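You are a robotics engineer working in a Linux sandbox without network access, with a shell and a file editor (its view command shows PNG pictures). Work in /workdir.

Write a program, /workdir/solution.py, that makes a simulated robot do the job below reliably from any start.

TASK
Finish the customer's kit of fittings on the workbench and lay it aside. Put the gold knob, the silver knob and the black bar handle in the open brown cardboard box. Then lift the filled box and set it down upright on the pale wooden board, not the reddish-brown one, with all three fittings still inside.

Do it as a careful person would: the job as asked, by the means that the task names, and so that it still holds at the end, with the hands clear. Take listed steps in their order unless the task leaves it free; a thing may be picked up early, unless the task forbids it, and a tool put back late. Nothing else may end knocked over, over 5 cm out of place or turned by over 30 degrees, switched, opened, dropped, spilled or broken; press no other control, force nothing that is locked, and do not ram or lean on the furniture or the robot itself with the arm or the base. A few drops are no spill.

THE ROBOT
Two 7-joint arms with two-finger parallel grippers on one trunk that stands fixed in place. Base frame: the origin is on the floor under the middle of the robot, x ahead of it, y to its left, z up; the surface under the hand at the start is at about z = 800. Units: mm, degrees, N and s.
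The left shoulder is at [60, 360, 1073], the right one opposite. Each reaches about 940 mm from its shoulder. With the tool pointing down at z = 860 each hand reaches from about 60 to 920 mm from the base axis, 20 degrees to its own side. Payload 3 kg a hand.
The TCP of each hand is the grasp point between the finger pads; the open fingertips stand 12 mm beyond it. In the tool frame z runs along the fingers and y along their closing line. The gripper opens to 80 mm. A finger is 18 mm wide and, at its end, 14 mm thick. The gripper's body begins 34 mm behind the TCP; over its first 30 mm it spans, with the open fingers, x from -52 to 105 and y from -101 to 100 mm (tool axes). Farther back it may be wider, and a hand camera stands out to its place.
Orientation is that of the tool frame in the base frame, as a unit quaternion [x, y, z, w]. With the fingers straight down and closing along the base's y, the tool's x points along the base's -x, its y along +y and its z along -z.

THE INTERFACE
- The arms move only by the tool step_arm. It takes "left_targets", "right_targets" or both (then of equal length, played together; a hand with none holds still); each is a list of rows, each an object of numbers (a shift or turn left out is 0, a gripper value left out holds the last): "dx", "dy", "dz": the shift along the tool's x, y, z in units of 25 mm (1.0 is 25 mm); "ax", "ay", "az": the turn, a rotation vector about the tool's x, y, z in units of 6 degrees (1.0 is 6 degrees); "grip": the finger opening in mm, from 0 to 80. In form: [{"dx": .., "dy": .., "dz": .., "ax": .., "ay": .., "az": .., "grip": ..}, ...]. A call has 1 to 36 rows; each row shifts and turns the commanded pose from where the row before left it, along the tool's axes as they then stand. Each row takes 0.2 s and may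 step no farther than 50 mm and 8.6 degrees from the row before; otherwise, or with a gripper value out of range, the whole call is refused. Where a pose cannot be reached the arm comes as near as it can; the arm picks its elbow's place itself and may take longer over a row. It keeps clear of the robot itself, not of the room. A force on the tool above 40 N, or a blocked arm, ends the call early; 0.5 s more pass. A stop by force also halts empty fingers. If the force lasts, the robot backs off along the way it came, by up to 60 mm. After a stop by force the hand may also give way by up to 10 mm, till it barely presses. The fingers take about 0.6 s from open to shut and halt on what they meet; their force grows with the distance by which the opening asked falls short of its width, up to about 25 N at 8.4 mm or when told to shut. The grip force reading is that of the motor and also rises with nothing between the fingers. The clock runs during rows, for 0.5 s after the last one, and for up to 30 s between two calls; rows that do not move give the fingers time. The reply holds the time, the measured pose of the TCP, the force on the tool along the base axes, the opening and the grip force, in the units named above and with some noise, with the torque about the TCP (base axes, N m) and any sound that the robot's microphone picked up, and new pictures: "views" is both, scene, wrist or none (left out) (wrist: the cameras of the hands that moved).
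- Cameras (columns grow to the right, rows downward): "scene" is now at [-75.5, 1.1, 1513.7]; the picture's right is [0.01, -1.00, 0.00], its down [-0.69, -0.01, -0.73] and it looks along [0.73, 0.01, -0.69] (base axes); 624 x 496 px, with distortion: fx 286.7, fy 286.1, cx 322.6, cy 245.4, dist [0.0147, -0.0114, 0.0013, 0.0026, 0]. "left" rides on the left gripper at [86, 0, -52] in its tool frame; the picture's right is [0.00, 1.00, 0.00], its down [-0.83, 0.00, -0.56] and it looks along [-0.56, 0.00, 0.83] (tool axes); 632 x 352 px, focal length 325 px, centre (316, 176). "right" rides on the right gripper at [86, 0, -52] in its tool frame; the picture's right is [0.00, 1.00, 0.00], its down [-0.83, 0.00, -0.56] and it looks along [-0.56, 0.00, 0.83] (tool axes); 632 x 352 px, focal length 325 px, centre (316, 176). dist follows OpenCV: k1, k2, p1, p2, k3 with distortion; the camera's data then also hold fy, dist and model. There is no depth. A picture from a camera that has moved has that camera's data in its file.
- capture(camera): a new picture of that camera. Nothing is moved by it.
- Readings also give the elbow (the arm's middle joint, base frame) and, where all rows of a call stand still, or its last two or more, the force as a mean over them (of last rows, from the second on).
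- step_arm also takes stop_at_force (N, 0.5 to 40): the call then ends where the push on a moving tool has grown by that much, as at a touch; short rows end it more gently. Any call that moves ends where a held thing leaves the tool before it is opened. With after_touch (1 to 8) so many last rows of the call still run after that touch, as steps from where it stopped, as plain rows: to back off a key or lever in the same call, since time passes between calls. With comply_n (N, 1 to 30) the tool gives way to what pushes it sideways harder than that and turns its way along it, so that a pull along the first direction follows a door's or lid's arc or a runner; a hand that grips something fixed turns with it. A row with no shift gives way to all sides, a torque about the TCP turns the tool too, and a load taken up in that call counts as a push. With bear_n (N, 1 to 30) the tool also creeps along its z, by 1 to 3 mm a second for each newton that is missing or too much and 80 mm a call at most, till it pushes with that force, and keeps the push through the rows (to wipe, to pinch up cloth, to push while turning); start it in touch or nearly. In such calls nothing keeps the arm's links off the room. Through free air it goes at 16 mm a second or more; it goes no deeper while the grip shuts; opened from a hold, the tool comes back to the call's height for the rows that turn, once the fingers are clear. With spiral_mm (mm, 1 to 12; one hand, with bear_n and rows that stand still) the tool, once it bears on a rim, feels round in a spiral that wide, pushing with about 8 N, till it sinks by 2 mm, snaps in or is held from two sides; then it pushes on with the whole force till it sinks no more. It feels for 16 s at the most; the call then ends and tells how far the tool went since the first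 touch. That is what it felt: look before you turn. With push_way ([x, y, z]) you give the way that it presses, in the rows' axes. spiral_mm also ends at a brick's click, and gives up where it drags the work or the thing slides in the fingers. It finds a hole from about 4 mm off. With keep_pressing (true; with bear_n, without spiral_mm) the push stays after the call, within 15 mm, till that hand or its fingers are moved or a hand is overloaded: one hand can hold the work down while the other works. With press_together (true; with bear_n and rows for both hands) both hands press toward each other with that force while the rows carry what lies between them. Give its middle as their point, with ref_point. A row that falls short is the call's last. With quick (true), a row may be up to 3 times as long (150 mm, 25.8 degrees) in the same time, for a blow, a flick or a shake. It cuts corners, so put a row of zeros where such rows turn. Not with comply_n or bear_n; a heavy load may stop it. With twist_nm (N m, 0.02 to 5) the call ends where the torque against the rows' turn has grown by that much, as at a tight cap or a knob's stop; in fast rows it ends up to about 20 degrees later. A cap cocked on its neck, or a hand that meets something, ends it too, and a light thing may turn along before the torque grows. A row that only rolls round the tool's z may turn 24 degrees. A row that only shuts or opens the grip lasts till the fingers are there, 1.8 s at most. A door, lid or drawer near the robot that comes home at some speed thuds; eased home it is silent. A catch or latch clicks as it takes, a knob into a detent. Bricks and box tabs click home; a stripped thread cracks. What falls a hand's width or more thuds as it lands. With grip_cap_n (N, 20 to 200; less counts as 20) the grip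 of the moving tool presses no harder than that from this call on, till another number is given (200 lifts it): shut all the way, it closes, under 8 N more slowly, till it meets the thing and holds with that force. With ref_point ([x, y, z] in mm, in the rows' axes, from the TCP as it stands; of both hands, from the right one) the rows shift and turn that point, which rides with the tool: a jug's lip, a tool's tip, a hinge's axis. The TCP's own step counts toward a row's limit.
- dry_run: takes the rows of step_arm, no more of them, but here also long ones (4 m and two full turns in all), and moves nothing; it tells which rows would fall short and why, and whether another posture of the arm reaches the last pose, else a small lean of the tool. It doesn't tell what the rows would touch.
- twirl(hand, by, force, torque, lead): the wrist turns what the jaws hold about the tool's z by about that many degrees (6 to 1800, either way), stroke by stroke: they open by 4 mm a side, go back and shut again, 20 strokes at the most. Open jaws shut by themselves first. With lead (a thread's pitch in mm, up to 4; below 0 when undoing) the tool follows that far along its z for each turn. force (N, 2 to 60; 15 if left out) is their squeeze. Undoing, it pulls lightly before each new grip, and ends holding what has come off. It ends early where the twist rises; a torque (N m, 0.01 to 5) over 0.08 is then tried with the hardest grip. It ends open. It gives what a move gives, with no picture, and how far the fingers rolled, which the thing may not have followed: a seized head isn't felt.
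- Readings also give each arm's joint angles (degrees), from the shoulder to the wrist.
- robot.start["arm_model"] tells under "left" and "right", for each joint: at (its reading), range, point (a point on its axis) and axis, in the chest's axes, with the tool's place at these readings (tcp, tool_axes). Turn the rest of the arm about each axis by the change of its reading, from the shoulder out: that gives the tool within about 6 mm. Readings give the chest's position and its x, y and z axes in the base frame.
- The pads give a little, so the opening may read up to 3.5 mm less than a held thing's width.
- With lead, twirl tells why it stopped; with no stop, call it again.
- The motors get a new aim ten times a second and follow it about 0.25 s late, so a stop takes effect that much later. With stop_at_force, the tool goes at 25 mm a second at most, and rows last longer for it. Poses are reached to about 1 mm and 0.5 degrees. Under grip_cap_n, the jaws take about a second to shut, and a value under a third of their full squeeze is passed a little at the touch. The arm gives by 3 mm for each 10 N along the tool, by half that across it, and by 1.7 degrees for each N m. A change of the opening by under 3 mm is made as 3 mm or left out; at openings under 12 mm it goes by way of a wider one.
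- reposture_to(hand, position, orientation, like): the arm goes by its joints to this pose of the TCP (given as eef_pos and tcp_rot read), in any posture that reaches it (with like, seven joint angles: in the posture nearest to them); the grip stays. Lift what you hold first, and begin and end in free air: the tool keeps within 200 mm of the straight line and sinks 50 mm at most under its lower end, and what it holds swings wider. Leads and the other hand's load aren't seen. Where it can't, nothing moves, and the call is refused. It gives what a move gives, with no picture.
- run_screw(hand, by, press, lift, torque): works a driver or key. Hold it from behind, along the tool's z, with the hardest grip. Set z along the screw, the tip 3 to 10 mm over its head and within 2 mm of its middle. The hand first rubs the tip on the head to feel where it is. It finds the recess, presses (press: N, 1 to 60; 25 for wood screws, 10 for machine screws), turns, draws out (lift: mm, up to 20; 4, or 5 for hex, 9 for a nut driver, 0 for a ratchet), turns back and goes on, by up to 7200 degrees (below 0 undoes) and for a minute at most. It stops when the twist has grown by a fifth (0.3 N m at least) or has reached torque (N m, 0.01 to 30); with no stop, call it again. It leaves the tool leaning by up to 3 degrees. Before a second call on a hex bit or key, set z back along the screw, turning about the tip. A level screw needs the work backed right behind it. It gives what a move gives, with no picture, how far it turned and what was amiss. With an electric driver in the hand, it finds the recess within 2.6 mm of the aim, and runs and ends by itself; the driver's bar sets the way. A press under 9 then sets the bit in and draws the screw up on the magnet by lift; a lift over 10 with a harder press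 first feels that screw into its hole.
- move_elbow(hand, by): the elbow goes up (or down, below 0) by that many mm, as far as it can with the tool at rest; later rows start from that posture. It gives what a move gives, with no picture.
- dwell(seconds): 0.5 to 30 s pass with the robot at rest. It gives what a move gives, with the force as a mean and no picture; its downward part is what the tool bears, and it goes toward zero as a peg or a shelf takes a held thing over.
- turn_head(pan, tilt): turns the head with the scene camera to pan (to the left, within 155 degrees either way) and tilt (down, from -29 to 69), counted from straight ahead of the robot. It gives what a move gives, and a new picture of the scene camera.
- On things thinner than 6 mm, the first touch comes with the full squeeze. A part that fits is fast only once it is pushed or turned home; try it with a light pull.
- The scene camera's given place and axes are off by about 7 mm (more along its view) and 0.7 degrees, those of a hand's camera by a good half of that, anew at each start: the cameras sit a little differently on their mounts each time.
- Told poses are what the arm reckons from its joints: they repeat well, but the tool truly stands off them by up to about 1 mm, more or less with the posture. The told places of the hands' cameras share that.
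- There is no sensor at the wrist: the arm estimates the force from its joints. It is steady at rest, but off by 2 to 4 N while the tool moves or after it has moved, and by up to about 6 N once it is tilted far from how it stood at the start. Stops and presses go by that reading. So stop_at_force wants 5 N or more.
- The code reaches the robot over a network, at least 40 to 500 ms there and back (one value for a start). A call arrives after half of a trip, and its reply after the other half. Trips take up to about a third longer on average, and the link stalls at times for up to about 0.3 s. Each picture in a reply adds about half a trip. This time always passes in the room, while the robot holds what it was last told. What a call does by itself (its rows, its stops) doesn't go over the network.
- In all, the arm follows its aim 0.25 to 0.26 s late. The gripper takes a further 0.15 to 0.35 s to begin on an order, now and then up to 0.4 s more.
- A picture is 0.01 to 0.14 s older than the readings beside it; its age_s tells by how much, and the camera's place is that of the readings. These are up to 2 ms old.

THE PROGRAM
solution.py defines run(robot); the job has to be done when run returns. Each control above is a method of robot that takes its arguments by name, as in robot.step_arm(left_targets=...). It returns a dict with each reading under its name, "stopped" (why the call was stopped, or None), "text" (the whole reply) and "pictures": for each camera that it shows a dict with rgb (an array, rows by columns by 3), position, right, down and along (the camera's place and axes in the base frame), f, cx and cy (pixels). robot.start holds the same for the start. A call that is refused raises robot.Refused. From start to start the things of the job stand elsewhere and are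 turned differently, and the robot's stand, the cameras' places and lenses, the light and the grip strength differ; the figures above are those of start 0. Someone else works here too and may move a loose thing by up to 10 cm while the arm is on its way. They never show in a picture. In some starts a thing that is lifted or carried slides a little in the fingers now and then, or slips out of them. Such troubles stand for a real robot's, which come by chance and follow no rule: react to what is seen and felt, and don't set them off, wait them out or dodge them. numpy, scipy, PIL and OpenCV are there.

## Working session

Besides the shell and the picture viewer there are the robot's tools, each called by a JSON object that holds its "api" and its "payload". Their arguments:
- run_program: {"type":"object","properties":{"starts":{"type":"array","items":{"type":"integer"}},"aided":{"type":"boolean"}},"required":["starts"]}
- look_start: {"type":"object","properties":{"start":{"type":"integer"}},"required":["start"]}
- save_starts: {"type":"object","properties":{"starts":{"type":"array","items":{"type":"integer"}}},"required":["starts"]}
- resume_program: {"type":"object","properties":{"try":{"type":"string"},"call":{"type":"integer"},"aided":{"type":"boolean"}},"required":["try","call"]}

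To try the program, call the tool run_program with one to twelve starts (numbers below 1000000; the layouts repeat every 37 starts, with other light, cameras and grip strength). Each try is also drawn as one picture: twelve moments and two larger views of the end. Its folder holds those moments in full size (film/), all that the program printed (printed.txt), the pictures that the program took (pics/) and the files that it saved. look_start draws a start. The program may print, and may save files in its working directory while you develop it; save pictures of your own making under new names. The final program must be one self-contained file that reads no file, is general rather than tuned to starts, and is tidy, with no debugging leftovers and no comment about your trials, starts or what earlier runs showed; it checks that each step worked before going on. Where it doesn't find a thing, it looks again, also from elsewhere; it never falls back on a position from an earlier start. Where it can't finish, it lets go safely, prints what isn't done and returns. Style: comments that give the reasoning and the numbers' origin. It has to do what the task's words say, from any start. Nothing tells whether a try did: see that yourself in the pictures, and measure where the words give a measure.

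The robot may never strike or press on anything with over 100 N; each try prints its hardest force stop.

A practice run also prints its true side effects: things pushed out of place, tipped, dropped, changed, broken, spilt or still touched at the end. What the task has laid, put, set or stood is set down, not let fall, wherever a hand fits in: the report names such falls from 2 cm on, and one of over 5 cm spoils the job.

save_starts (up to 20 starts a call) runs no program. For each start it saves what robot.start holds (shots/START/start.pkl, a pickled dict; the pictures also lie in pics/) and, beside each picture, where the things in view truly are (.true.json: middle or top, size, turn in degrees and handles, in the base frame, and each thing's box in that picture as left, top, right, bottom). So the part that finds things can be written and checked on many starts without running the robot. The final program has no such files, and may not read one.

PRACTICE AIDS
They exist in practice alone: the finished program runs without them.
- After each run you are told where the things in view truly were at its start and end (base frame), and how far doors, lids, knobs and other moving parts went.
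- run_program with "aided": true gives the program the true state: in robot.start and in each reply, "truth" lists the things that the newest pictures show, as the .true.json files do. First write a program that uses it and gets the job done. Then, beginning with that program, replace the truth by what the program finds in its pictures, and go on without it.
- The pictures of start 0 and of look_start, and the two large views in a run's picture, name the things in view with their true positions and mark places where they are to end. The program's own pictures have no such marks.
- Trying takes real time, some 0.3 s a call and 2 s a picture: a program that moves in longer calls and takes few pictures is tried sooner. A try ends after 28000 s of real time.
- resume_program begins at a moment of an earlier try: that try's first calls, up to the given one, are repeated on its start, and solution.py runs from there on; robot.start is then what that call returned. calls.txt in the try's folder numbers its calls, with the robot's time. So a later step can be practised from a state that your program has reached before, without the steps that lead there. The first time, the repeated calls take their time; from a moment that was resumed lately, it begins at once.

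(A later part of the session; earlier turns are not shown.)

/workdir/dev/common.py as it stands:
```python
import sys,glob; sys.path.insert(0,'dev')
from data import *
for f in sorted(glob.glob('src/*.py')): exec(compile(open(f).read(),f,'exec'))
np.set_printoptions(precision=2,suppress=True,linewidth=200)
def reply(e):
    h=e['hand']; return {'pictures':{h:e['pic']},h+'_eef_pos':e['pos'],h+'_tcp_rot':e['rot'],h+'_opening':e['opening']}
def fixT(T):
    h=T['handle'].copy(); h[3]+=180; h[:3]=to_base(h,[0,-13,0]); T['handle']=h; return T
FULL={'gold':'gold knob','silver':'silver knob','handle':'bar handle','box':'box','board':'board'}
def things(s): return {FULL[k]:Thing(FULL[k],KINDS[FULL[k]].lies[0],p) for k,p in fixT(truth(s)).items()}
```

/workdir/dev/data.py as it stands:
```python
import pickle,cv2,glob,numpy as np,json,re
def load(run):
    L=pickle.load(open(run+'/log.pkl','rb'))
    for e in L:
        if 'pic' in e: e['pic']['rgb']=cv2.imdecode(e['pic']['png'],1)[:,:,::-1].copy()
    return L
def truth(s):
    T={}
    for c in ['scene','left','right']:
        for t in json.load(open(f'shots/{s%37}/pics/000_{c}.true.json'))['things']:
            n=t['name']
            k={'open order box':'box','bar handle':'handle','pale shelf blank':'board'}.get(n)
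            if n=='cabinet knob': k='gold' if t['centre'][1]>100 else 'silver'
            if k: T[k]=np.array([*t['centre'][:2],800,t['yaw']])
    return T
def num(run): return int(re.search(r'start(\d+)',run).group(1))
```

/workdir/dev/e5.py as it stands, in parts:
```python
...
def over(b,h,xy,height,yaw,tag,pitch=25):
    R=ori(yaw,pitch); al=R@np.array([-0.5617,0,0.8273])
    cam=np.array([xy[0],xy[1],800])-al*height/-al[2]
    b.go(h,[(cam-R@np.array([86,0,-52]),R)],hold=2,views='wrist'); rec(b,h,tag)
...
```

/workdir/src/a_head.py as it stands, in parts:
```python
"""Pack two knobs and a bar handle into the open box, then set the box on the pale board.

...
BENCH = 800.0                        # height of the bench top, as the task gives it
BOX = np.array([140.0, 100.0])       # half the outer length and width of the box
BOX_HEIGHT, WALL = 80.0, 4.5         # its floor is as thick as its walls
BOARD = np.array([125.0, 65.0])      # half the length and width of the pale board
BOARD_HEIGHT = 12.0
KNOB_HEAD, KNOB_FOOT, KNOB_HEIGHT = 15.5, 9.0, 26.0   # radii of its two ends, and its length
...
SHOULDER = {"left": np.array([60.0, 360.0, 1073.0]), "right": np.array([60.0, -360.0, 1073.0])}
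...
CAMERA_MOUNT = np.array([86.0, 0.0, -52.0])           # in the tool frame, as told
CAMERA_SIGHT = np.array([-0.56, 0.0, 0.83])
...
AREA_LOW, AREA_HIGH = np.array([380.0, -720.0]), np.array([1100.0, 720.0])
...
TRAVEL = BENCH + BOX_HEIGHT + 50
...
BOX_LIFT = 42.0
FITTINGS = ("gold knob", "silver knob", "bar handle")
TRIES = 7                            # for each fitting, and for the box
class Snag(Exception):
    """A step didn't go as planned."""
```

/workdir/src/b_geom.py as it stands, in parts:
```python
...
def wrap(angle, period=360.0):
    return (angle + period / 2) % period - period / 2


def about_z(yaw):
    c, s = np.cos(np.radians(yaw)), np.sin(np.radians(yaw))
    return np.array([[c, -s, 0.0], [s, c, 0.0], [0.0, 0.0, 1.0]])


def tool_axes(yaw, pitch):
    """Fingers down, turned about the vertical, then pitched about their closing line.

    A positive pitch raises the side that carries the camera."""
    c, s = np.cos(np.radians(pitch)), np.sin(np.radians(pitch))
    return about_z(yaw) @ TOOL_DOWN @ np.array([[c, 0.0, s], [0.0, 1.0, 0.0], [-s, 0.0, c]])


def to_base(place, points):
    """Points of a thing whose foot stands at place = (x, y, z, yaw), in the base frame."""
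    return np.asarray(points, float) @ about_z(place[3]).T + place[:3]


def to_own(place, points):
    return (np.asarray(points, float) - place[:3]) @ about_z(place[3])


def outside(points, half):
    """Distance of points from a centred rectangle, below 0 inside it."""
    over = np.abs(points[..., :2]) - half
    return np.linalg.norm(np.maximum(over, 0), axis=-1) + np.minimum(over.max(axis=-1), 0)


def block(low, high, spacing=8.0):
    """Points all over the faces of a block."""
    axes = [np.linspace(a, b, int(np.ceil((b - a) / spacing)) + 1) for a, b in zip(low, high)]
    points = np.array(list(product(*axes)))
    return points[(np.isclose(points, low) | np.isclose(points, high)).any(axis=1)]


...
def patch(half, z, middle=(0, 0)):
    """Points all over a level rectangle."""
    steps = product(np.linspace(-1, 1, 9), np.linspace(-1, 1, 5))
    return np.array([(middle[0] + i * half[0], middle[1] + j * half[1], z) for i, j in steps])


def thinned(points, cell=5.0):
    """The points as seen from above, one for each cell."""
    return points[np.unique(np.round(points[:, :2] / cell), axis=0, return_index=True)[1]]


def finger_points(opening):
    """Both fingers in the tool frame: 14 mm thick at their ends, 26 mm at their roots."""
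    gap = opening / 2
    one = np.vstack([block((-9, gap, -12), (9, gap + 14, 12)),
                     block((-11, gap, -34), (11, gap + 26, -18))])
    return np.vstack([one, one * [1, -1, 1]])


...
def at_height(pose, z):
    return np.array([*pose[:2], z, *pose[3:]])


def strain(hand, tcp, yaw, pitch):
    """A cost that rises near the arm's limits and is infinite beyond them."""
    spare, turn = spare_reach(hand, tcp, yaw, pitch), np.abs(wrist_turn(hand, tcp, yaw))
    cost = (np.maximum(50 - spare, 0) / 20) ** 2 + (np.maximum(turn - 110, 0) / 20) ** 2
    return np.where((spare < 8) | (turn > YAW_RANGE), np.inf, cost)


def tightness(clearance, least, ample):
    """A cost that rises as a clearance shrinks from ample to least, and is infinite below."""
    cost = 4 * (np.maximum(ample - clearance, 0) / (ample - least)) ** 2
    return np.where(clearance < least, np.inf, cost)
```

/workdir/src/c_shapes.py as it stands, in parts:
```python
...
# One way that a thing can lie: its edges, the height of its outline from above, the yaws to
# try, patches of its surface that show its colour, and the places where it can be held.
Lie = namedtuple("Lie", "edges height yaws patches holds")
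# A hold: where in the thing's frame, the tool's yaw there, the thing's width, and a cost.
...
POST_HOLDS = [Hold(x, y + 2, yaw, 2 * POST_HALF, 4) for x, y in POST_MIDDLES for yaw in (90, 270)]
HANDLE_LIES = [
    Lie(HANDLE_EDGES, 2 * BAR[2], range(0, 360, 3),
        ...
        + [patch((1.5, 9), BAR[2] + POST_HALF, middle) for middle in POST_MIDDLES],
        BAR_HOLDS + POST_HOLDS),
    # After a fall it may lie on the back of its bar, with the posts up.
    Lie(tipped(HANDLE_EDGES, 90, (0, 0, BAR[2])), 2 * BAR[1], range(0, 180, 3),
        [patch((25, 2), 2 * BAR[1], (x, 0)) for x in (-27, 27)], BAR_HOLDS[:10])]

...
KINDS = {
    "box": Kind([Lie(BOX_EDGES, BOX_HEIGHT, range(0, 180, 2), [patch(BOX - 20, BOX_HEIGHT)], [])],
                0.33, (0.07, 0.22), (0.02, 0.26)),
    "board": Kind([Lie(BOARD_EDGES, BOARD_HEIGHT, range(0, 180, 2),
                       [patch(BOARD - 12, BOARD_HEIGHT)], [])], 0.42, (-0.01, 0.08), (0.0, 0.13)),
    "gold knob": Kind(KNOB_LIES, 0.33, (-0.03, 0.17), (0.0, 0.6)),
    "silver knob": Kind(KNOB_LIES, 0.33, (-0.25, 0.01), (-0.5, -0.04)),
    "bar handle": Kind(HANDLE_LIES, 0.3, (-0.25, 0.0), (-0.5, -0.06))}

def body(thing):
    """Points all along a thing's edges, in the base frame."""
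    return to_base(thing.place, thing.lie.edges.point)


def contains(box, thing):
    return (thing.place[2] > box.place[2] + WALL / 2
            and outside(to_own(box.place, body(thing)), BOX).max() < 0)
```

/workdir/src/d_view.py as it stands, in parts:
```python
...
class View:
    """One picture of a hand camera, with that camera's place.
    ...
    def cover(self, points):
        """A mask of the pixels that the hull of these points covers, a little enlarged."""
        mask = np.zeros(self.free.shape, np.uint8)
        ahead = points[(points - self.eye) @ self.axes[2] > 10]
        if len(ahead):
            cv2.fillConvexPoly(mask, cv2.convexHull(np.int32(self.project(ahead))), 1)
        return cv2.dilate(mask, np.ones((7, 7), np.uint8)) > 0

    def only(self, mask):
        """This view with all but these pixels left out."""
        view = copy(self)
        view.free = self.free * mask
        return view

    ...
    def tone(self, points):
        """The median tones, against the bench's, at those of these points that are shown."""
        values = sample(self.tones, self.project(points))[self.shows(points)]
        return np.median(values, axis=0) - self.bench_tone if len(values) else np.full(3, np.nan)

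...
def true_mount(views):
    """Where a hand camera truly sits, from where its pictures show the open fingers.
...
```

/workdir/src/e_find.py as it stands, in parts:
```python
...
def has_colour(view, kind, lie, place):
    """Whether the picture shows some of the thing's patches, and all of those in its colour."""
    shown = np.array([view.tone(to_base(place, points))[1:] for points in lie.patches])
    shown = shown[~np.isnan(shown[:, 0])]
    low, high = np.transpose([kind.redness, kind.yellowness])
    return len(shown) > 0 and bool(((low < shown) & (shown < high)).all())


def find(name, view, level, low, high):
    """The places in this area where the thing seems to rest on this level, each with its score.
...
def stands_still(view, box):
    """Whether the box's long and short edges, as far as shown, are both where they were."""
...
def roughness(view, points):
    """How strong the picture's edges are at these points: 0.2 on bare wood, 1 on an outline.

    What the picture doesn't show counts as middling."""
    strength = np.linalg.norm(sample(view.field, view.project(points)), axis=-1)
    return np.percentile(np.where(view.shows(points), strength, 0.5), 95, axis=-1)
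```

View /workdir/dev/t.png

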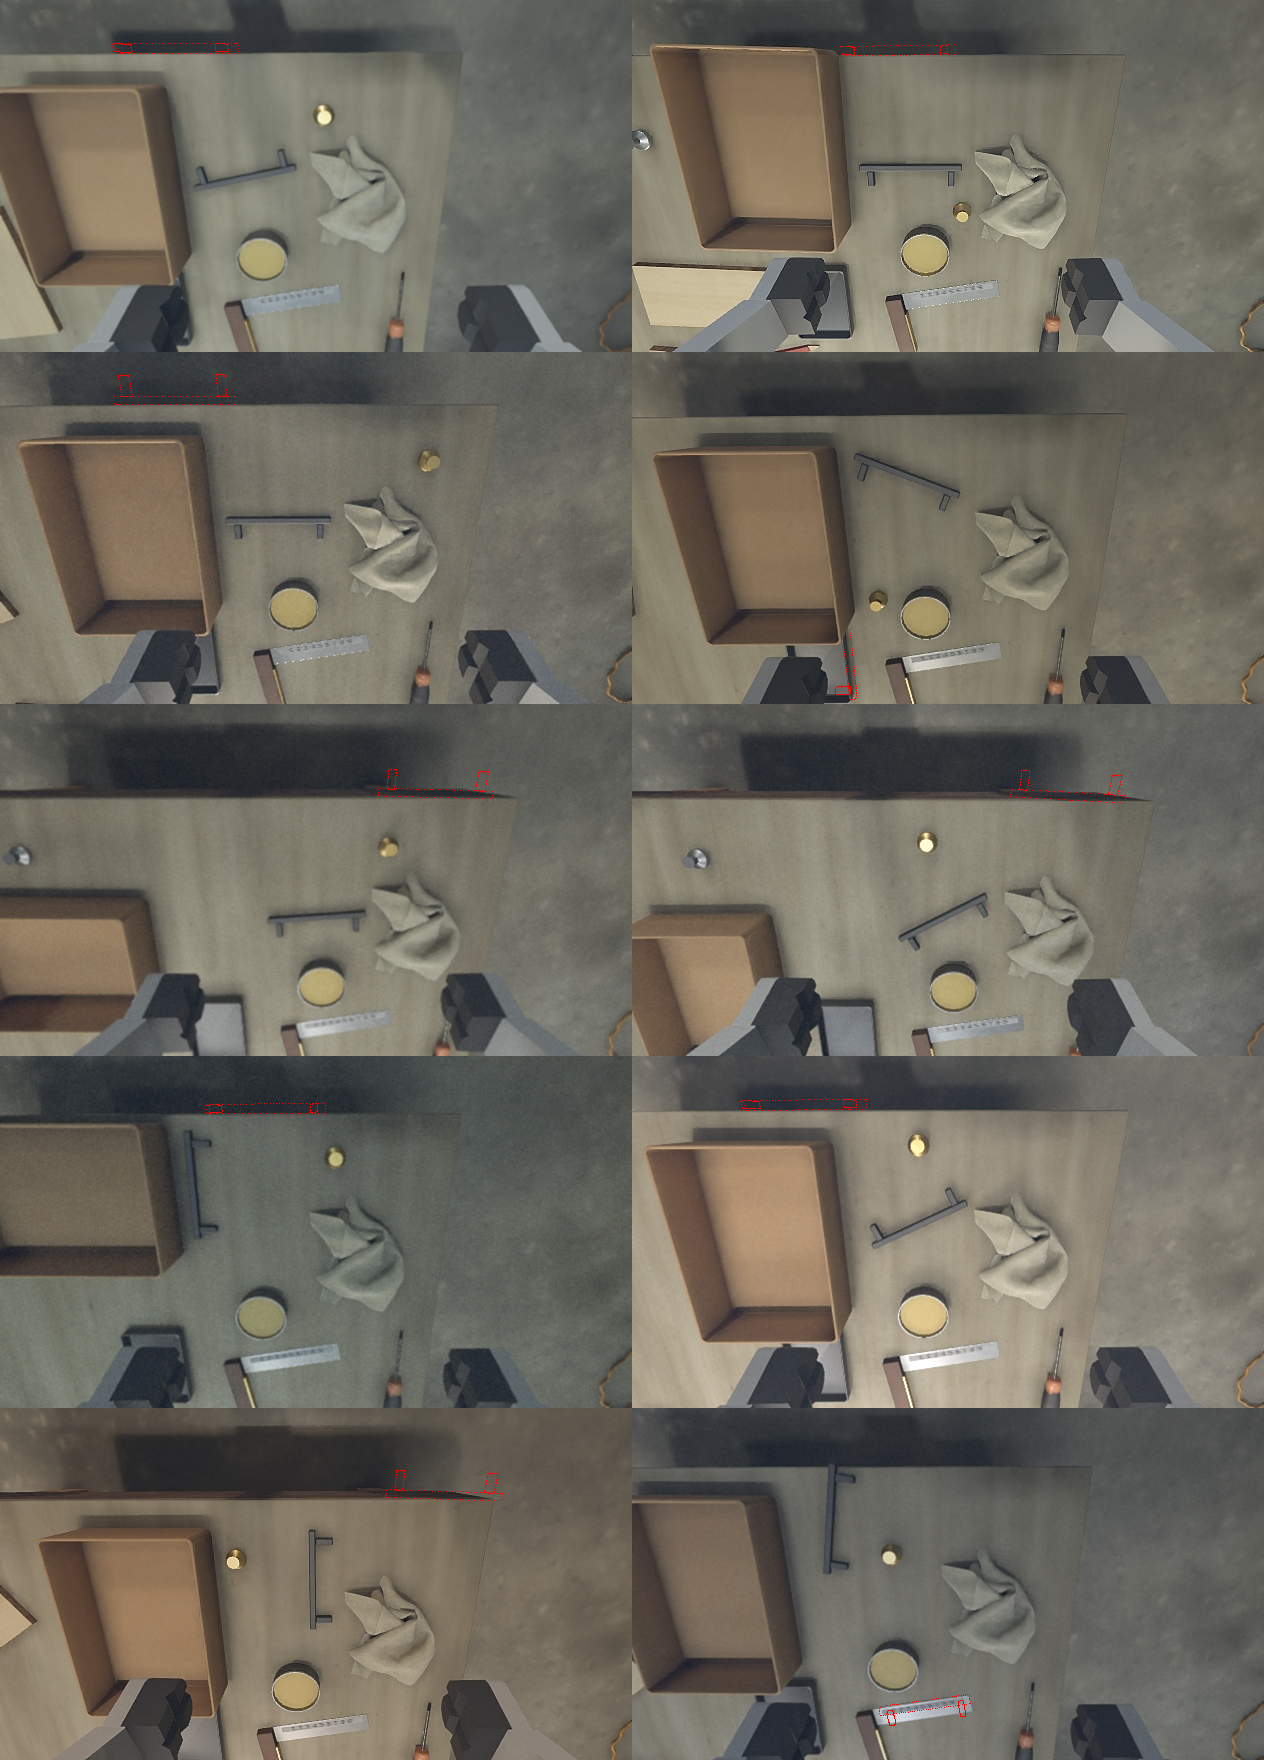

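```bash
cd /workdir && python3 - <<'E'
p='src/c_shapes.py'; s=open(p).read()
s=s.replace('''# try, patches of its surface that show its colour, and the places where it can be held.
Lie = namedtuple("Lie", "edges height yaws patches holds")''','''# try, patches of its surface that show its colour, the places where it can be held, and patches
# of ground beside it that have to be yellower than it is.
Lie = namedtuple("Lie", "edges height yaws patches holds ground", defaults=((), ()))''')
s=s.replace('''HANDLE_LIES = [''','''# Wood or card on both sides tells the bar from the bench's edge and from a steel blade.
BESIDE_BAR = [patch((50, 2), 0, (0, y)) for y in (-16, 16)]
HANDLE_LIES = [''')
s=s.replace("BAR_HOLDS + POST_HOLDS),","BAR_HOLDS + POST_HOLDS, BESIDE_BAR),").replace("BAR_HOLDS[:10])]","BAR_HOLDS[:10], BESIDE_BAR)]")
s=s.replace("BOX_HEIGHT)], [])]","BOX_HEIGHT)])]").replace("BOARD_HEIGHT)], [])]","BOARD_HEIGHT)])]")
s=s.replace("(-0.25, 0.0), (-0.5, -0.06))","(-0.25, 0.01), (-0.5, -0.04))")
open(p,'w').write(s)
p='src/e_find.py'; s=open(p).read()
s=s.replace("[:40]]","[:150]]")
s=s.replace('''    return len(shown) > 0 and bool(((low < shown) & (shown < high)).all())
''','''    if len(shown) == 0 or not ((low < shown) & (shown < high)).all():
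        return False
    return not any(view.tone(to_base(place, points))[2] < shown[:, 1].mean() + 0.05
                   for points in lie.ground)
''')
open(p,'w').write(s)
E
cat > src/f_plan.py <<'E'


# ---------------------------------------------------------------------------- planning

# A grasp: the tool's pose in the thing's frame, the thing's width there, and the opening that
# the fingers come and go with.
Grasp = namedtuple("Grasp", "pose width opening")
# Pitching lifts the camera over a wall of the box and lengthens the reach.
PITCHES = (0, 10, 20, 30, -10)
# Clearances, least and ample. The box and the fittings are placed to about 3 mm by a close look.
FROM_WALL, FROM_THING = (4.5, 14.0), (3.0, 12.0)


def held_pose(place, grasp):
    """The tool's pose when it holds, by this grasp, a thing that stands at this place."""
    return np.array([*to_base(place, grasp.pose[:3]), place[3] + grasp.pose[3], grasp.pose[4]])


def held_place(pose, grasp):
    """Where the thing is when the tool holds it by this grasp at this pose."""
    yaw = pose[3] - grasp.pose[3]
    return np.array([*(pose[:3] - about_z(yaw) @ grasp.pose[:3]), yaw])


def under(height, points, pose):
    """Those of the tool's points that come lower than this height at the pose, thinned."""
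    points = points @ tool_axes(*pose[3:]).T + pose[:3]
    return thinned(points[points[:, 2] < height])


def gaps(points, others):
    """For each set of points, its least distance (as seen from above) from these things."""
    if not others:
        return np.full(points.shape[:-2], np.inf)
    tree = cKDTree(np.vstack([thinned(body(other), 2.0) for other in others])[:, :2])
    return tree.query(points[..., :2], distance_upper_bound=FROM_THING[1])[0].min(axis=-1)


def beside(thing, things):
    """The other low things that stand on the same ground: in the box, or out of it."""
    return [other for other in things.values() if other.name not in ("box", thing.name)
            and contains(things["box"], other) == contains(things["box"], thing)]


def grasps(hand, thing, things, view):
    """The ways for this hand to take the thing where it lies, each with a cost, cheapest first."""
    box, found = things["box"], []
    side = -1 if contains(box, thing) else 1
    for hold, pitch in product(thing.lie.holds, PITCHES):
        # The fingers' lowest corner stays 2 mm over the ground: a knob is widest right at it.
        z = 2 + 12 * np.cos(np.radians(pitch)) + 9 * abs(np.sin(np.radians(pitch)))
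        grasp = Grasp(np.array([hold.x, hold.y, z, hold.yaw, pitch]), hold.width, hold.width + 15)
        pose = held_pose(thing.place, grasp)
        cost = hold.cost + (pitch / 20) ** 2 + max(
            strain(hand, tcp, *pose[3:]) for tcp in (pose[:3], at_height(pose, TRAVEL)[:3]))
        if cost == np.inf:
            continue
        fingers = finger_points(grasp.opening)
        low = under(box.place[2] + BOX_HEIGHT + 5, np.vstack([HAND_POINTS, fingers]), pose)
        from_wall = (side * outside(to_own(box.place, low), BOX - WALL / 2)).min() - WALL / 2
        tips = under(thing.place[2] + KNOB_HEIGHT + 3, fingers, pose)
        cost += tightness(from_wall, *FROM_WALL)
        cost += tightness(gaps(tips, beside(thing, things)), *FROM_THING)
        if cost == np.inf:
            continue
        # Edges in the picture, where the fingers are to come down, tell of a rag or a tool.
        lanes = np.vstack([patch((13, 11), 4, (0, way * (hold.width / 2 + 17))) for way in (-1, 1)])
        lanes = to_base(np.array([*pose[:2], thing.place[2], pose[3]]), lanes)
        found.append((float(cost + 8 * roughness(view, lanes) ** 2), grasp))
    return sorted(found, key=lambda item: item[0])


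def places_in_box(hand, thing, grasp, things):
    """Where in the box this hand can set the thing down by this grasp, with costs.

    The gripper is 200 mm wide and sinks under the rim, so it has to lie roughly along the box,
    and the TCP stays within 32 mm of the box's middle in that direction."""
    box, found = things["box"], []
    packed = [other for other in things.values()
              if other.name in FITTINGS and other.name != thing.name and contains(box, other)]
    grid = np.array(list(product(range(-32, 33, 4), range(-72, 73, 6), [WALL])), float)
    fingers = finger_points(grasp.opening)
    for yaw in (turn + flip for turn in range(-30, 31, 10) for flip in (90, 270)):
        pose = np.array([0, 0, grasp.pose[2], yaw, grasp.pose[4]])
        place = held_place(pose, grasp)
        load = thinned(to_base(place, thing.lie.edges.point))
        low = np.vstack([load, under(BOX_HEIGHT + 1, np.vstack([HAND_POINTS, fingers]), pose)])
        room = BOX - WALL - np.maximum(low.max(axis=0) + grid, -low.min(axis=0) - grid)[:, :2]
        tcp = to_base(box.place, grid + pose[:3])
        cost = tightness(room.min(axis=1), *FROM_WALL) + np.maximum(*(
            strain(hand, tcp + [0, 0, rise], box.place[3] + yaw, pose[4])
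            for rise in (0, TRAVEL - tcp[0, 2])))
        spots, cost = grid[cost < np.inf], cost[cost < np.inf]
        if len(spots) == 0:
            continue
        tips = np.vstack([load, under(KNOB_HEIGHT + 3, fingers, pose)])
        cost += tightness(gaps(to_base(box.place, spots[:, None] + tips), packed), *FROM_THING)
        if thing.name != "bar handle":
            # The knobs go toward one end and off the middle line, to leave the handle a lane.
            ends = [np.sign(to_own(box.place, other.place[:3])[0]) for other in packed]
            along = spots[:, 0] * ends[0] if ends else np.abs(spots[:, 0])
            cost += (32 - along) / 12 + np.maximum(45 - np.abs(spots[:, 1]), 0) / 20
        best = cost.argmin()
        found.append((cost[best], np.array([*to_base(box.place, spots[best] + place[:3]),
                                            box.place[3] + place[3]])))
    return sorted((item for item in found if item[0] < np.inf), key=lambda item: item[0])


def places_on_bench(hand, thing, grasp, things, views):
    """Bare spots amid the job's things where the other hand could take the thing over."""
    other_hand = "left" if hand == "right" else "right"
    grid = np.array(list(product(range(450, 900, 20), range(-400, 401, 20), [BENCH])), float)
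    # The bench is sure to be wherever it lies between things that stand on it.
    corners = np.vstack([body(known)[:, :2] for known in things.values()])
    grid = grid[Delaunay(corners).find_simplex(grid[:, :2]) >= 0]
    grid = grid[outside(to_own(things["box"].place, grid), BOX) > 125]     # the hand's half span
    others = [other for other in things.values() if other.name not in ("box", thing.name)]
    found = []
    for yaw in range(0, 360, 30) if len(grid) else ():
        pose = np.array([0, 0, grasp.pose[2], yaw, grasp.pose[4]])
        place = held_place(pose, grasp)
        needs = np.vstack([thinned(to_base(place, thing.lie.edges.point)), patch((40, 40), 0)])
        needs = grid[:, None] + needs * [1, 1, 0]
        cost = (strain(hand, grid + pose[:3], yaw, pose[4])
                + np.minimum(*(strain(other_hand, grid + pose[:3], yaw + flip, 0) for flip in (0, 180)))
                + tightness(gaps(needs, others), *FROM_THING)
                + 20 * np.min([roughness(view, needs) for view in views], axis=0) ** 2)
        best = cost.argmin()
        found.append((cost[best], np.array([*(grid[best] + place[:3]), place[3]])))
    return sorted((item for item in found if item[0] < np.inf), key=lambda item: item[0])


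def carry_route(start, end):
    """The poses from where a fitting is taken to where it is set down."""
    return [start, at_height(start, TRAVEL), at_height(end, TRAVEL), end]


def box_routes(hand, box, goal, balance):
    """The ways to carry the box by a wall to the goal: (cost, grasp, poses), cheapest first.

    The fingers take the wall opposite the point of balance, or the box would swing in them. A
    long wall is nearer to that point, and so it takes little more than half the torque."""
    found = []
    for axis, side, flip, pitch, end_turn in product((0, 1), (-1, 1), (0, 180), PITCHES[:4], (0, 180)):
        point = np.array(balance, float)
        point[axis] = side * (BOX[axis] - WALL / 2)
        # As deep a grip as leaves 5 mm between the hand and the rim.
        z = BOX_HEIGHT + 5 - (HAND_POINTS @ tool_axes(0, pitch)[2]).min()
        grasp = Grasp(np.array([*point, z, flip + 90 * (1 - axis), pitch]), WALL, 40)
        start, end = held_pose(box.place, grasp), held_pose(goal + [0, 0, 0, end_turn], grasp)
        turn = way(hand, start, end)[3]
        # The box turns about its own middle, so that it sweeps the least room.
        poses = [held_pose(np.array([*(box.place[:2] + share * (goal - box.place)[:2]),
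                                     BENCH + BOX_LIFT, box.place[3] + share * turn]), grasp)
                 for share in np.linspace(0, 1, int(abs(turn) / 15) + 2)]
        poses = [at_height(start, TRAVEL), start, *poses, end]
        cost = (max(strain(hand, pose[:3], *pose[3:]) for pose in poses) + 8 * (1 - axis)
                + (pitch / 15) ** 2 + (turn / 90) ** 2)
        if cost < np.inf:
            found.append((float(cost), grasp, poses))
    return sorted(found, key=lambda item: item[0])


def viewpoints(hand, now, point, height, axis=None):
    """Poses from which the hand's camera sees the point from this height, with costs.

    The best look nearly straight down, with the picture's long side along the axis."""
    found = []
    for yaw, pitch in product(range(0, 360, 10), (0, 10, 25)):
        axes = tool_axes(yaw, pitch)
        sight = axes @ CAMERA_SIGHT
        pose = np.array([*(point + sight * height / sight[2] - axes @ CAMERA_MOUNT), yaw, pitch])
        cost = strain(hand, pose[:3], yaw, pitch) + ((25 - pitch) / 12) ** 2
        cost += np.abs(way(hand, now, pose)[3]) / 120 + max(450 - pose[0], 0) / 30
        if axis is not None:
            cost += (wrap(yaw + 90 - axis, 180) / 30) ** 2
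        if cost < np.inf:
            found.append((float(cost), pose))
    return sorted(found, key=lambda item: item[0])
E
cat > src/g_arm.py <<'E'


# ---------------------------------------------------------------------------- moving

REST = {"dx": 0.0}                   # a row that stands still
EMPTY = 2.0                          # fingers that shut to less than this hold nothing


class Arm:
    """One arm with its gripper and its camera."""

    def __init__(self, robot, hand):
        self.robot, self.hand, self.reply = robot, hand, robot.start
        self.mount, self.bench_tone = CAMERA_MOUNT, 0.0
        self.side = 1 if hand == "left" else -1

    @property
    def axes(self):
        return Rotation.from_quat(self.reply[f"{self.hand}_tcp_rot"]).as_matrix()

    @property
    def pose(self):
        axes = self.axes
        return np.array([*self.reply[f"{self.hand}_eef_pos"],
                         *np.degrees([np.arctan2(-axes[0, 1], axes[1, 1]), np.arcsin(axes[2, 0])])])

    @property
    def opening(self):
        return self.reply[f"{self.hand}_opening"]

    def rows(self, poses, step, turn):
        """Rows that lead through these poses, of at most so many mm and degrees each."""
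        rows, start = [], self.pose
        tcp, axes = start[:3], self.axes
        for end in poses:
            change = way(self.hand, start, end)
            count = int(max(np.linalg.norm(change[:3]) / step, np.hypot(*change[3:]) / turn)) + 1
            for pose in start + change * np.arange(1, count + 1)[:, None] / count:
                turned = tool_axes(*pose[3:])
                spin = Rotation.from_matrix(axes.T @ turned).as_rotvec(degrees=True)
                values = np.r_[(pose[:3] - tcp) @ axes / 25, spin / 6].tolist()
                rows.append(dict(zip(("dx", "dy", "dz", "ax", "ay", "az"), values)))
                tcp, axes = pose[:3], turned
            start = end
        return rows

    def play(self, rows, **options):
        """Run the rows, 36 to a call. Gives why they were stopped, or None."""
        for first in range(0, len(rows), 36):
            self.reply = self.robot.step_arm(**{f"{self.hand}_targets": rows[first:first + 36]},
                                             **options)
            if self.reply["stopped"]:
                return self.reply["stopped"]
        return None

    def reaches(self, *poses):
        try:
            reply = self.robot.dry_run(**{f"{self.hand}_targets": self.rows(poses, 300, 45)})
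        except self.robot.Refused:
            return False
        return f"{self.hand} hand would fall short" not in reply

    def move(self, *poses, step=40, turn=7):
        """Go through free air. What is left of the way, as after a sag, is made up once."""
        for _ in range(2):
            stopped = self.play(self.rows(poses, step, turn) + [REST] * 2)
            if stopped:
                raise Snag(f"the {self.hand} hand was {stopped}")
            poses = poses[-1:]
            if np.abs(way(self.hand, self.pose, poses[0])).max() < 2:
                return
        raise Snag(f"the {self.hand} hand didn't get to {poses[0][:3].round()}")

    def rise(self, z=TRAVEL, step=25):
        if self.pose[2] < z - 2:
            self.move(at_height(self.pose, z), step=step)

    def sink(self, pose, slow, force):
        """Go down to the pose, the last mm so slowly (5 mm/s) that a touch is gentle.

        Gives whether something was touched on the way."""
        if self.pose[2] > pose[2] + slow and self.play(
                self.rows([at_height(pose, pose[2] + slow)], 5, 7), stop_at_force=force + 3):
            return True
        return bool(self.play(self.rows([pose], 1, 7) + [REST], stop_at_force=force))

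    def grip(self, opening):
        """The rows at rest cover the gripper's delay of up to 0.75 s."""
        self.play([{"grip": float(opening)}] + [REST] * 3)

    def look(self):
        self.play([REST], views="wrist")
        return View(self.reply, self.hand, self.mount, self.bench_tone)

    def survey(self):
        """Look over this hand's half of the bench; learn the camera's mount and colour cast."""
        self.grip(80)
        self.move(np.array([560, 290 * self.side, 1210, 0, 15]))
        self.mount = true_mount([self.look(), View(self.robot.start, self.hand)])
        self.bench_tone = View(self.reply, self.hand, self.mount).tone(
            patch((200, 350), BENCH, (750, 280 * self.side)))
        return View(self.reply, self.hand, self.mount, self.bench_tone)

    def park(self):
        """Stand clear of the work and of the other arm."""
        parked = np.array([430, 480 * self.side, 1120, 0, 0])
        if np.linalg.norm(self.pose[:3] - parked[:3]) > 20:
            self.rise()
            self.move(parked)
E
cat > src/h_job.py <<'E'


# ---------------------------------------------------------------------------- the job

class Job:
    def __init__(self, robot):
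        self.arms = {hand: Arm(robot, hand) for hand in SHOULDER}
        self.arm = self.arms["left"]         # the one at work; the other is parked
        self.things = {}                     # where each was last seen, or is thought to be
        self.surveys, self.view = [], None   # the wide pictures, and the newest close one
        self.way_back = None                 # the pose at which what the hand holds was taken
        self.opening = 80                    # with which the fingers last went down

    def use(self, hand):
        for arm in self.arms.values():
            if arm.hand != hand:
                arm.park()
        self.arm = self.arms[hand]
        self.arm.rise()

    # ------------------------------------------------------------------------ looking

    def survey(self):
        self.surveys = [arm.survey() for arm in self.arms.values()]
        for name in KINDS:
            thing = self.spot(name, self.surveys)
            if thing:
                self.things[name] = thing

    def spot(self, name, views, near=None):
        """The best sighting of the thing in these pictures, or None.

        With near, the search is kept to the 10 cm that it may have been moved, and a bit more."""
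        low, high = (AREA_LOW, AREA_HIGH) if near is None else (near[:2] - 125, near[:2] + 125)
        box, board, found = self.things.get("box"), self.things.get("board"), []
        for view in views:
            if name == "box":
                found += find(name, view, BENCH, low, high)
                if box and board and outside(to_own(board.place, box.place[:3]), BOARD) < 40:
                    found += find(name, view, BENCH + BOARD_HEIGHT, low, high)
                continue
            if box and name in FITTINGS:
                mouth = to_base(box.place, block((*-BOX + WALL, BOX_HEIGHT), (*BOX - WALL, BOX_HEIGHT)))
                found += [(score, thing) for score, thing in find(
                    name, view.only(view.cover(mouth)), box.place[2] + WALL, low, high)
                    if contains(box, thing)]
            found += find(name, view.only(~view.cover(body(box))) if box else view, BENCH, low, high)
        return max(found, key=lambda item: item[0])[1] if found else None

    def look_at(self, point, height, axis=None):
        """Bring a camera over the point. A hand that holds something does the looking itself."""
        choices = []
        for hand, arm in self.arms.items():
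            if arm is self.arm or self.way_back is None:
                far = 2.0 * (arm is not self.arm) + max(-arm.side * point[1] - 60, 0) / 30
                choices += [(cost + far, hand, pose)
                            for cost, pose in viewpoints(hand, arm.pose, point, height, axis)[:4]]
        for _, hand, pose in sorted(choices, key=lambda item: item[0]):
            self.use(hand)
            if self.arm.reaches(pose):
                self.arm.move(pose)
                self.view = self.arm.look()
                return True
        return False

    def look_closely(self, thing):
        """Look straight at where the thing should be, and once more if it is well off that."""
        large = thing.name not in FITTINGS
        for _ in range(3):
            axis = None if "knob" in thing.name else thing.place[3]
            if not self.look_at(thing.place[:3], 340 if large else 240, axis):
                return None
            seen = self.spot(thing.name, [self.view], thing.place)
            if seen is None or np.linalg.norm(seen.place[:2] - thing.place[:2]) < 30:
                break
            thing = seen
        return seen

    def hints(self, name):
        """Where the thing might be: where it was, then what a search of the bench turns up."""
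        last = self.things.get(name)
        if last:
            yield last
        centre = last.place[:2] if last else np.array([650, 0])
        stations = sorted(product((570, 800), (-450, -150, 150, 450)),
                          key=lambda station: np.linalg.norm(station - centre))
        for x, y in [centre, *stations]:
            if self.look_at(np.array([x, y, BENCH]), 380):
                yield self.spot(name, [self.view])

    def locate(self, name):
        for hint in self.hints(name):
            thing = hint and self.look_closely(hint)
            if thing:
                self.settle(thing)
                return thing
        self.things.pop(name, None)
        raise Missing(f"the {name} is nowhere to be seen")

    def settle(self, thing):
        """Note where the thing is. What is in the box goes with the box."""
        box = self.things.get("box")
        if thing.name == "box" and box:
            # The box looks the same from both ends, so it is taken to have turned the least.
            thing.place[3] = box.place[3] + wrap(thing.place[3] - box.place[3], 180)
            for name in FITTINGS:
                inner = self.things.get(name)
                if inner and contains(box, inner):
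                    self.things[name] = inner._replace(place=np.array([
                        *to_base(thing.place, to_own(box.place, inner.place[:3])),
                        inner.place[3] + thing.place[3] - box.place[3]]))
        self.things[thing.name] = thing

    # ------------------------------------------------------------------------ taking and putting

    def take(self, thing, grasp):
        """Come down on the thing from over it, after a last look, and grip it."""
        arm, pose = self.arm, held_pose(thing.place, grasp)
        self.opening = grasp.opening
        arm.move(at_height(pose, TRAVEL))
        arm.grip(grasp.opening)
        view = arm.look()
        if not stands_still(view, self.things["box"]):
            raise Snag("the box isn't where it was")
        if thing.name != "box":
            seen = self.spot(thing.name, [view], thing.place)
            if seen is None or cKDTree(body(thing)).query(body(seen))[0].max() > 8:
                self.things[thing.name] = seen or thing
                raise Snag(f"the {thing.name} isn't where it was")
        if arm.sink(pose, 6, 6):
            # A light touch near the end is the ground; a higher one is something else.
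            if arm.pose[2] > pose[2] + 4:
                raise Snag(f"the hand met something {arm.pose[2] - pose[2]:.0f} mm over the {thing.name}")
            arm.move(at_height(arm.pose, arm.pose[2] + 2))
        arm.grip(0)
        # The pads give by up to 3.5 mm, and a knob's sloping side reads 3 mm narrower still.
        if not max(grasp.width - 7, EMPTY) < arm.opening < grasp.width + 4:
            raise Snag(f"the fingers shut to {arm.opening} mm on the {thing.name}")
        self.way_back = arm.pose

    def carry(self, thing, grasp, *poses, **pace):
        """Move with the thing in hand, and feel that it is still there afterward."""
        try:
            self.arm.move(*poses, **pace)
        finally:
            self.settle(thing._replace(place=at_height(held_place(self.arm.pose, grasp), thing.place[2])))
        if self.arm.opening < EMPTY:
            raise Snag(f"the {thing.name} slipped out")

    def set_down(self, thing, grasp, place, depth=5):
        """Lower the thing till it rests at the place, let go and rise.

        It may have slid in the fingers, so its touch is awaited from 14 mm above, and more
        for a knob, whose sloping side reads 1 mm narrower for each 2 mm of slide."""
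        arm, pose = self.arm, held_pose(place, grasp)
        slack = 14 + 2 * max(grasp.width - 3 - arm.opening, 0)
        touched = arm.sink(at_height(pose, pose[2] - depth), slack + depth, 7 if thing.name == "box" else 5)
        if arm.opening < EMPTY:
            self.settle(thing._replace(place=place))
            raise Snag(f"the {thing.name} slipped out")
        if touched and arm.pose[2] > pose[2] + slack:
            return False
        arm.grip(grasp.opening)
        self.way_back = None
        self.settle(thing._replace(place=place))
        arm.rise()
        return True

    def let_go(self):
        """After a snag: put back what is still held, open, and rise."""
        arm, home, self.way_back = self.arm, self.way_back, None
        if home is not None and arm.opening > EMPTY:
            try:
                level = max(arm.pose[2], min(home[2] + BOX_LIFT, TRAVEL) if arm.opening < 6 else TRAVEL)
                arm.move(at_height(arm.pose, level), at_height(home, level), step=15, turn=4)
            except Snag as snag:
                print(f"Setting it down here: {snag}")
            arm.sink(at_height(arm.pose, home[2] - 5), 25, 7)
        arm.grip(self.opening)
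        arm.rise()

    # ------------------------------------------------------------------------ the steps

    def choose(self, thing):
        """The hand and the grasp for the thing: for the box if they reach, else for a relay."""
        ways = {hand: grasps(hand, thing, self.things, self.view) for hand in self.arms}
        for relay in (False, True):
            plans, places = [], {}
            for cost, hand, grasp in sorted(((cost, hand, grasp) for hand in ways
                                             for cost, grasp in ways[hand]), key=lambda item: item[0]):
                if len(plans) >= 8 and cost > sorted(plan[0] for plan in plans)[2]:
                    break
                # All round a knob, the grasps of one pitch fit into the same places.
                key = (hand, grasp.pose[4], *(() if len(thing.lie.yaws) == 1 else grasp.pose))
                if key not in places:
                    places[key] = [(extra, held_pose(place, grasp)) for extra, place
                                   in self.places(hand, thing, grasp, relay)[:3]]
                start = held_pose(thing.place, grasp)
                plans += [(cost + extra + abs(way(hand, start, end)[3]) / 180, hand, grasp,
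                           carry_route(start, end)) for extra, end in places[key]]
            for _, hand, grasp, route in sorted(plans, key=lambda plan: plan[0])[:12]:
                self.use(hand)
                if self.arm.reaches(route[1], *route):
                    return grasp
        raise Snag(f"no grasp reaches the {thing.name}")

    def places(self, hand, thing, grasp, relay):
        if relay:
            return places_on_bench(hand, thing, grasp, self.things, self.surveys)
        return places_in_box(hand, thing, grasp, self.things)

    def destination(self, thing, grasp):
        """The best place that the hand reaches with the thing: in the box, else on the bench."""
        arm = self.arm
        for relay in (False, True):
            places = [(cost + abs(way(arm.hand, arm.pose, held_pose(place, grasp))[3]) / 180, place)
                      for cost, place in self.places(arm.hand, thing, grasp, relay)]
            for _, place in sorted(places, key=lambda item: item[0])[:6]:
                if arm.reaches(*carry_route(arm.pose, held_pose(place, grasp))[1:]):
                    return place
        raise Snag(f"there is no place for the {thing.name}")

    def pack(self, name):
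        """One try at a fitting. Gives True once it is seen to lie in the box."""
        box = self.locate("box")
        thing = self.locate(name)
        if contains(box, thing):
            return True
        if not stands_still(self.view, box):
            raise Snag("the box isn't where it was")
        grasp = self.choose(thing)
        self.take(thing, grasp)
        place = self.destination(thing, grasp)
        for _ in range(3):
            self.carry(thing, grasp, *carry_route(self.arm.pose, held_pose(place, grasp))[1:3], step=25)
            view = self.arm.look()
            load = to_base(held_place(self.arm.pose, grasp), thing.lie.edges.point)
            if stands_still(view.only(~view.cover(load)), self.things["box"]):
                if self.set_down(thing, grasp, place):
                    return False
            print(f"The way down isn't free for the {name}; looking at the box again.")
            self.locate("box")
            place = self.destination(thing, grasp)
        raise Snag(f"the {name} doesn't go in")

    def lay_aside(self):
        """One try at the box. Gives True once it is seen to stand on the middle of the board."""
        box = self.locate("box")
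        board = self.things.get("board")
        if board and outside(to_own(box.place, board.place[:3]), BOX) < 0:
            # The box is larger than the board, and hides it wholly when it stands well on it.
            board = self.spot("board", [self.view], board.place) or board
            self.settle(board)
            if box.place[2] > BENCH and np.linalg.norm((box.place - board.place)[:2]) < 20:
                return True
        else:
            board = self.locate("board")
        goal = at_height(board.place, BENCH + BOARD_HEIGHT)
        # The fittings weigh about as much as the empty box.
        balance = np.mean([to_own(box.place, self.things[name].place[:3])[:2]
                           for name in FITTINGS], axis=0) / 2
        routes = sorted(((cost, hand, grasp, poses) for hand in self.arms for cost, grasp, poses
                         in box_routes(hand, box, goal, balance)), key=lambda route: route[0])
        for _, hand, grasp, poses in routes[:12]:
            self.use(hand)
            if self.arm.reaches(*poses):
                self.take(box, grasp)
                self.carry(box, grasp, poses[2], step=8)
                self.carry(box, grasp, *poses[3:-1], step=15, turn=4)
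                if not self.set_down(box, grasp, held_place(poses[-1], grasp), BOARD_HEIGHT + 4):
                    raise Snag("something is in the way of the box")
                return False
        raise Snag("no hand can carry the box to the board")

    def achieve(self, step, *arguments):
        """Try the step till it is seen to be done. Gives whether it was."""
        for _ in range(TRIES):
            try:
                if step(*arguments):
                    return True
            except Missing as missing:
                print(f"Giving up: {missing}")
                self.let_go()
                return False
            except Snag as snag:
                print(f"Trying again: {snag}")
                self.let_go()
        return False

    def is_packed(self, name):
        """Whether the newest picture of the box shows the fitting in it, or else a closer one."""
        thing = self.spot(name, [self.view], self.things["box"].place)
        return contains(self.things["box"], thing or self.locate(name))

    def work(self):
        """Do the job. Gives what isn't done."""
        self.survey()
        for _ in range(2):
            left_out = [name for name in FITTINGS if not self.achieve(self.pack, name)]
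            if left_out:
                return [f"the {name} isn't in the box" for name in left_out] + ["the box isn't laid aside"]
            if not self.achieve(self.lay_aside):
                return ["the box doesn't stand on the pale board"]
            if all(self.is_packed(name) for name in FITTINGS):
                return []
        return ["a fitting came out of the box again"]


def run(robot):
    job = Job(robot)
    try:
        undone = job.work()
    except (Snag, robot.Refused) as trouble:
        undone = [f"the job broke off, since {trouble}"]
    try:
        job.let_go()
        job.arm.park()
    except (Snag, robot.Refused) as trouble:
        print(f"The hand stays where it is: {trouble}")
    print("Not done: " + "; ".join(undone) if undone else "Done: the filled box stands on the pale board.")
E
cat >> src/a_head.py <<'E'


class Missing(Snag):
    """A search of the whole bench didn't turn a thing up."""
E
cat > dev/plan1.py <<'E'
from common import *
import time
class FV:
    field=np.zeros((10,10,2),np.float32)
    def project(s,p): return p[...,:2]*0+3
    def shows(s,p): return np.ones(p.shape[:-1],bool)
class FA:
    def __init__(s,h): s.hand=h; s.pose=np.array([500,0,1000,0,0.])
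    def reaches(s,*p): return True
class FJ(Job):
    def __init__(s): s.arms={h:FA(h) for h in SHOULDER}; s.view=FV(); s.surveys=[FV()]
    def use(s,h): s.arm=s.arms[h]
def sim(T,s):
    j=FJ(); j.things=T; out=[]; t=time.time()
    for n in FITTINGS:
        for k in range(3):
            th=j.things[n]
            if contains(T['box'],th): break
            try: g=j.choose(th)
            except Snag as e: out.append('FAIL '+str(e)); break
            j.arm.pose=held_pose(th.place,g); p=j.destination(th,g); j.things[n]=th._replace(place=p)
            o=to_own(T['box'].place,p[:3])
            out.append(f"{n[0]}{j.arm.hand[0].upper()} p{g.pose[4]:.0f}"+(f" x{g.pose[0]:.0f}" if n[0]=='b' else '')+(f" ({o[0]:.0f},{o[1]:.0f})" if p[2]>801 else f" RELAY{p[:2].round()}"))
    R=sorted(((c,h,g,p) for h in SHOULDER for c,g,p in box_routes(h,T['box'],at_height(T['board'].place,812),[0,0])),key=lambda r:r[0])
    c,h,g,p=R[0]; out.append(f"box{h[0]} c{c:.1f} p{g.pose[4]:.0f} {'long' if g.pose[0]==0 else 'SHORT'} turn{way(h,p[1],p[-1])[3]:.0f}")
    print(s,' | '.join(out),f't{time.time()-t:.1f}')
if __name__=='__main__':
    for s in range(37): sim(things(s),s)
E
python3 dev/plan1.py
```

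```text
0 gL p0 (-20,30) | sR p0 (-20,-30) | bL p10 x0 (20,6) | boxr c1.2 p10 long turn7 t0.9
1 gL p0 (-20,30) | sR p0 (-20,-30) | bL p10 x0 (20,6) | boxr c1.6 p0 long turn89 t1.0
2 gL p0 (-20,30) | sR p0 (-20,-30) | bL p10 x0 (20,6) | boxr c0.6 p0 long turn-69 t0.9
3 gL p20 (32,-24) | sR p20 (20,48) | bL p10 x0 (-20,6) | boxr c0.8 p0 long turn78 t0.9
4 gL p0 (-20,-30) | sR p0 (-20,30) | bL p10 x0 (20,-6) | boxr c0.0 p0 long turn-6 t1.0
5 gL p0 (-20,-30) | sR p0 (-20,30) | bL p10 x64 (-45,15) | boxr c0.0 p0 long turn-4 t0.8
6 gL p0 (-20,30) | sR p0 (-20,-30) | bL p10 x0 (20,6) | boxr c1.6 p0 long turn58 t1.1
7 gL p0 (20,30) | sR p0 (20,-30) | bL p10 x0 (-20,6) | boxr c0.4 p0 long turn-55 t1.0
8 gL p0 (-20,-30) | sL p20 (-20,48) | bL p10 x0 (20,-6) | boxr c0.6 p10 long turn-22 t1.3
9 gL p30 (-28,48) | sR p0 (-20,-30) | bL p10 x0 (20,-6) | boxr c0.0 p0 long turn-18 t1.2
10 gL p20 (20,6) | sR p20 (20,-48) | FAIL no grasp reaches the bar handle | boxr c1.3 p0 long turn-104 t5.1
11 gL p0 RELAY[590.  60.] | gL p0 RELAY[590.  60.] | gL p0 RELAY[590.  60.] | sR p0 RELAY[610. 140.] | sL p0 RELAY[610. 140.] | sL p0 RELAY[610. 140.] | bL p20 x0 RELAY[ 610. -260.] | bR p0 x0 RELAY[ 550. -200.] | bR p0 x0 RELAY[ 490. -200.] | boxr c5.3 p10 long turn-162 t11.1
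12 gL p0 (-20,30) | sR p0 (-20,-30) | bR p20 x64 (-43,9) | boxr c0.1 p0 long turn-32 t0.8
13 gR p20 (-20,48) | sR p20 (-24,6) | bL p20 x15 (21,-3) | boxr c3.5 p10 long turn5 t1.6
14 gL p-10 (-20,42) | sR p0 (-20,-30) | bL p10 x0 (20,6) | boxr c1.8 p0 long turn37 t1.0
15 gL p0 (-20,30) | sR p-10 (-20,-36) | bL p10 x0 (20,6) | boxr c0.0 p0 long turn-18 t0.9
16 gL p0 (-20,30) | sR p0 (-20,-30) | bR p20 x-64 (-40,80) | boxr c0.9 p0 long turn78 t0.8
17 gL p0 (-20,30) | sL p20 (-32,-24) | bL p10 x0 (20,6) | boxr c0.9 p0 long turn-83 t1.0
18 gL p0 (-20,30) | sL p20 (-32,-24) | bL p10 x0 (20,6) | boxl c0.6 p0 long turn56 t1.1
19 gL p0 (-20,30) | sR p-10 (-20,-42) | bL p10 x0 (20,6) | boxr c0.0 p0 long turn-16 t1.2
20 gL p0 (-20,30) | sL p20 (-20,-54) | bL p10 x0 (20,6) | boxr c0.1 p0 long turn-32 t1.4
21 gL p0 (-20,30) | sL p20 (-20,-54) | bL p10 x0 (20,6) | boxr c0.0 p0 long turn14 t1.0
22 gL p30 (28,-48) | sL p0 (20,30) | bL p10 x0 (-20,6) | boxr c0.4 p0 long turn-57 t1.3
23 gL p0 (-20,30) | sR p0 (-20,-30) | bL p10 x0 (20,6) | boxr c0.8 p0 long turn78 t1.1
24 gL p0 (-20,30) | sR p0 (-20,-30) | bL p10 x0 (20,6) | boxr c0.0 p0 long turn-14 t1.2
25 gL p0 (-20,30) | sL p20 (-32,-24) | bL p20 x-64 (-44,-52) | boxr c1.7 p0 long turn-117 t0.9
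26 gL p30 (-28,48) | sR p20 (-20,-54) | bL p10 x15 (16,3) | boxr c0.0 p0 long turn1 t0.8
27 gL p0 (-20,30) | sR p0 (-20,-30) | bL p10 x0 (20,6) | boxr c0.4 p0 long turn-54 t1.2
28 gL p0 (-20,30) | sR p0 (-20,-30) | bL p10 x0 (20,6) | boxr c0.1 p0 long turn32 t1.2
29 gL p0 (-20,30) | sR p0 (-20,-30) | bL p10 x0 (20,6) | boxr c0.0 p0 long turn13 t1.3
30 gL p0 (-20,30) | sR p0 (-20,-30) | bL p10 x0 (20,6) | boxr c0.2 p0 long turn-42 t1.1
31 gL p0 (-20,30) | sR p0 (-20,-30) | bL p10 x0 (20,6) | boxr c0.1 p0 long turn-22 t1.2
32 gL p0 (20,30) | sR p0 (20,-30) | bL p20 x-30 (-18,10) | boxr c1.8 p0 long turn-120 t1.0
33 gL p0 (20,30) | sR p0 (20,-30) | bL p10 x0 (-20,6) | boxr c0.0 p0 long turn-1 t1.1
34 gL p0 (20,30) | sR p0 (20,-30) | bL p10 x64 (45,-15) | boxr c0.4 p0 long turn-54 t1.1
35 gL p0 (-20,30) | sL p20 (-32,-24) | bL p10 x0 (20,6) | boxr c0.3 p0 long turn47 t1.3
36 gL p0 (-20,30) | sR p0 (-20,-30) | bL p10 x0 (20,6) | boxr c0.1 p0 long turn30 t1.0
```

```bash
cd /workdir && cat > dev/clut.py <<'E'
from common import *
ims=[]
for run,idx in (('007_start48',(0,1)),('007_start47',(0,2)),('007_start53',(0,3)),('007_start39',(1,2))):
    L=load('runs/'+run)
    for i in idx:
        e=L[i]; h=e['hand']; e0=L[0 if h=='left' else 1]
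        B=View(reply(e0),h).tone(patch((200,350),800,(750,280 if h=='left' else -280)))
        v=View(reply(e),h,CAMERA_MOUNT,B)
        st=np.linalg.norm(v.field,axis=2)
        c=cv2.GaussianBlur(v.tones,(0,0),2)-B
        ch=np.hypot(c[...,1]/0.06,c[...,2]/0.1)
        im=e['pic']['rgb'][:,:,::-1].copy()
        im[ch>0.7]=im[ch>0.7]*0.6+np.array([100,0,0]); im[ch>1]=(255,0,0); im[st>0.5]=(0,255,255); im[st>0.7]=(0,0,255)
        ims.append(im)
cv2.imwrite('dev/t.png',np.vstack([np.hstack(ims[i:i+2]) for i in range(0,len(ims),2)]))
E
python3 dev/clut.py && echo ok
```

```text
ok
```

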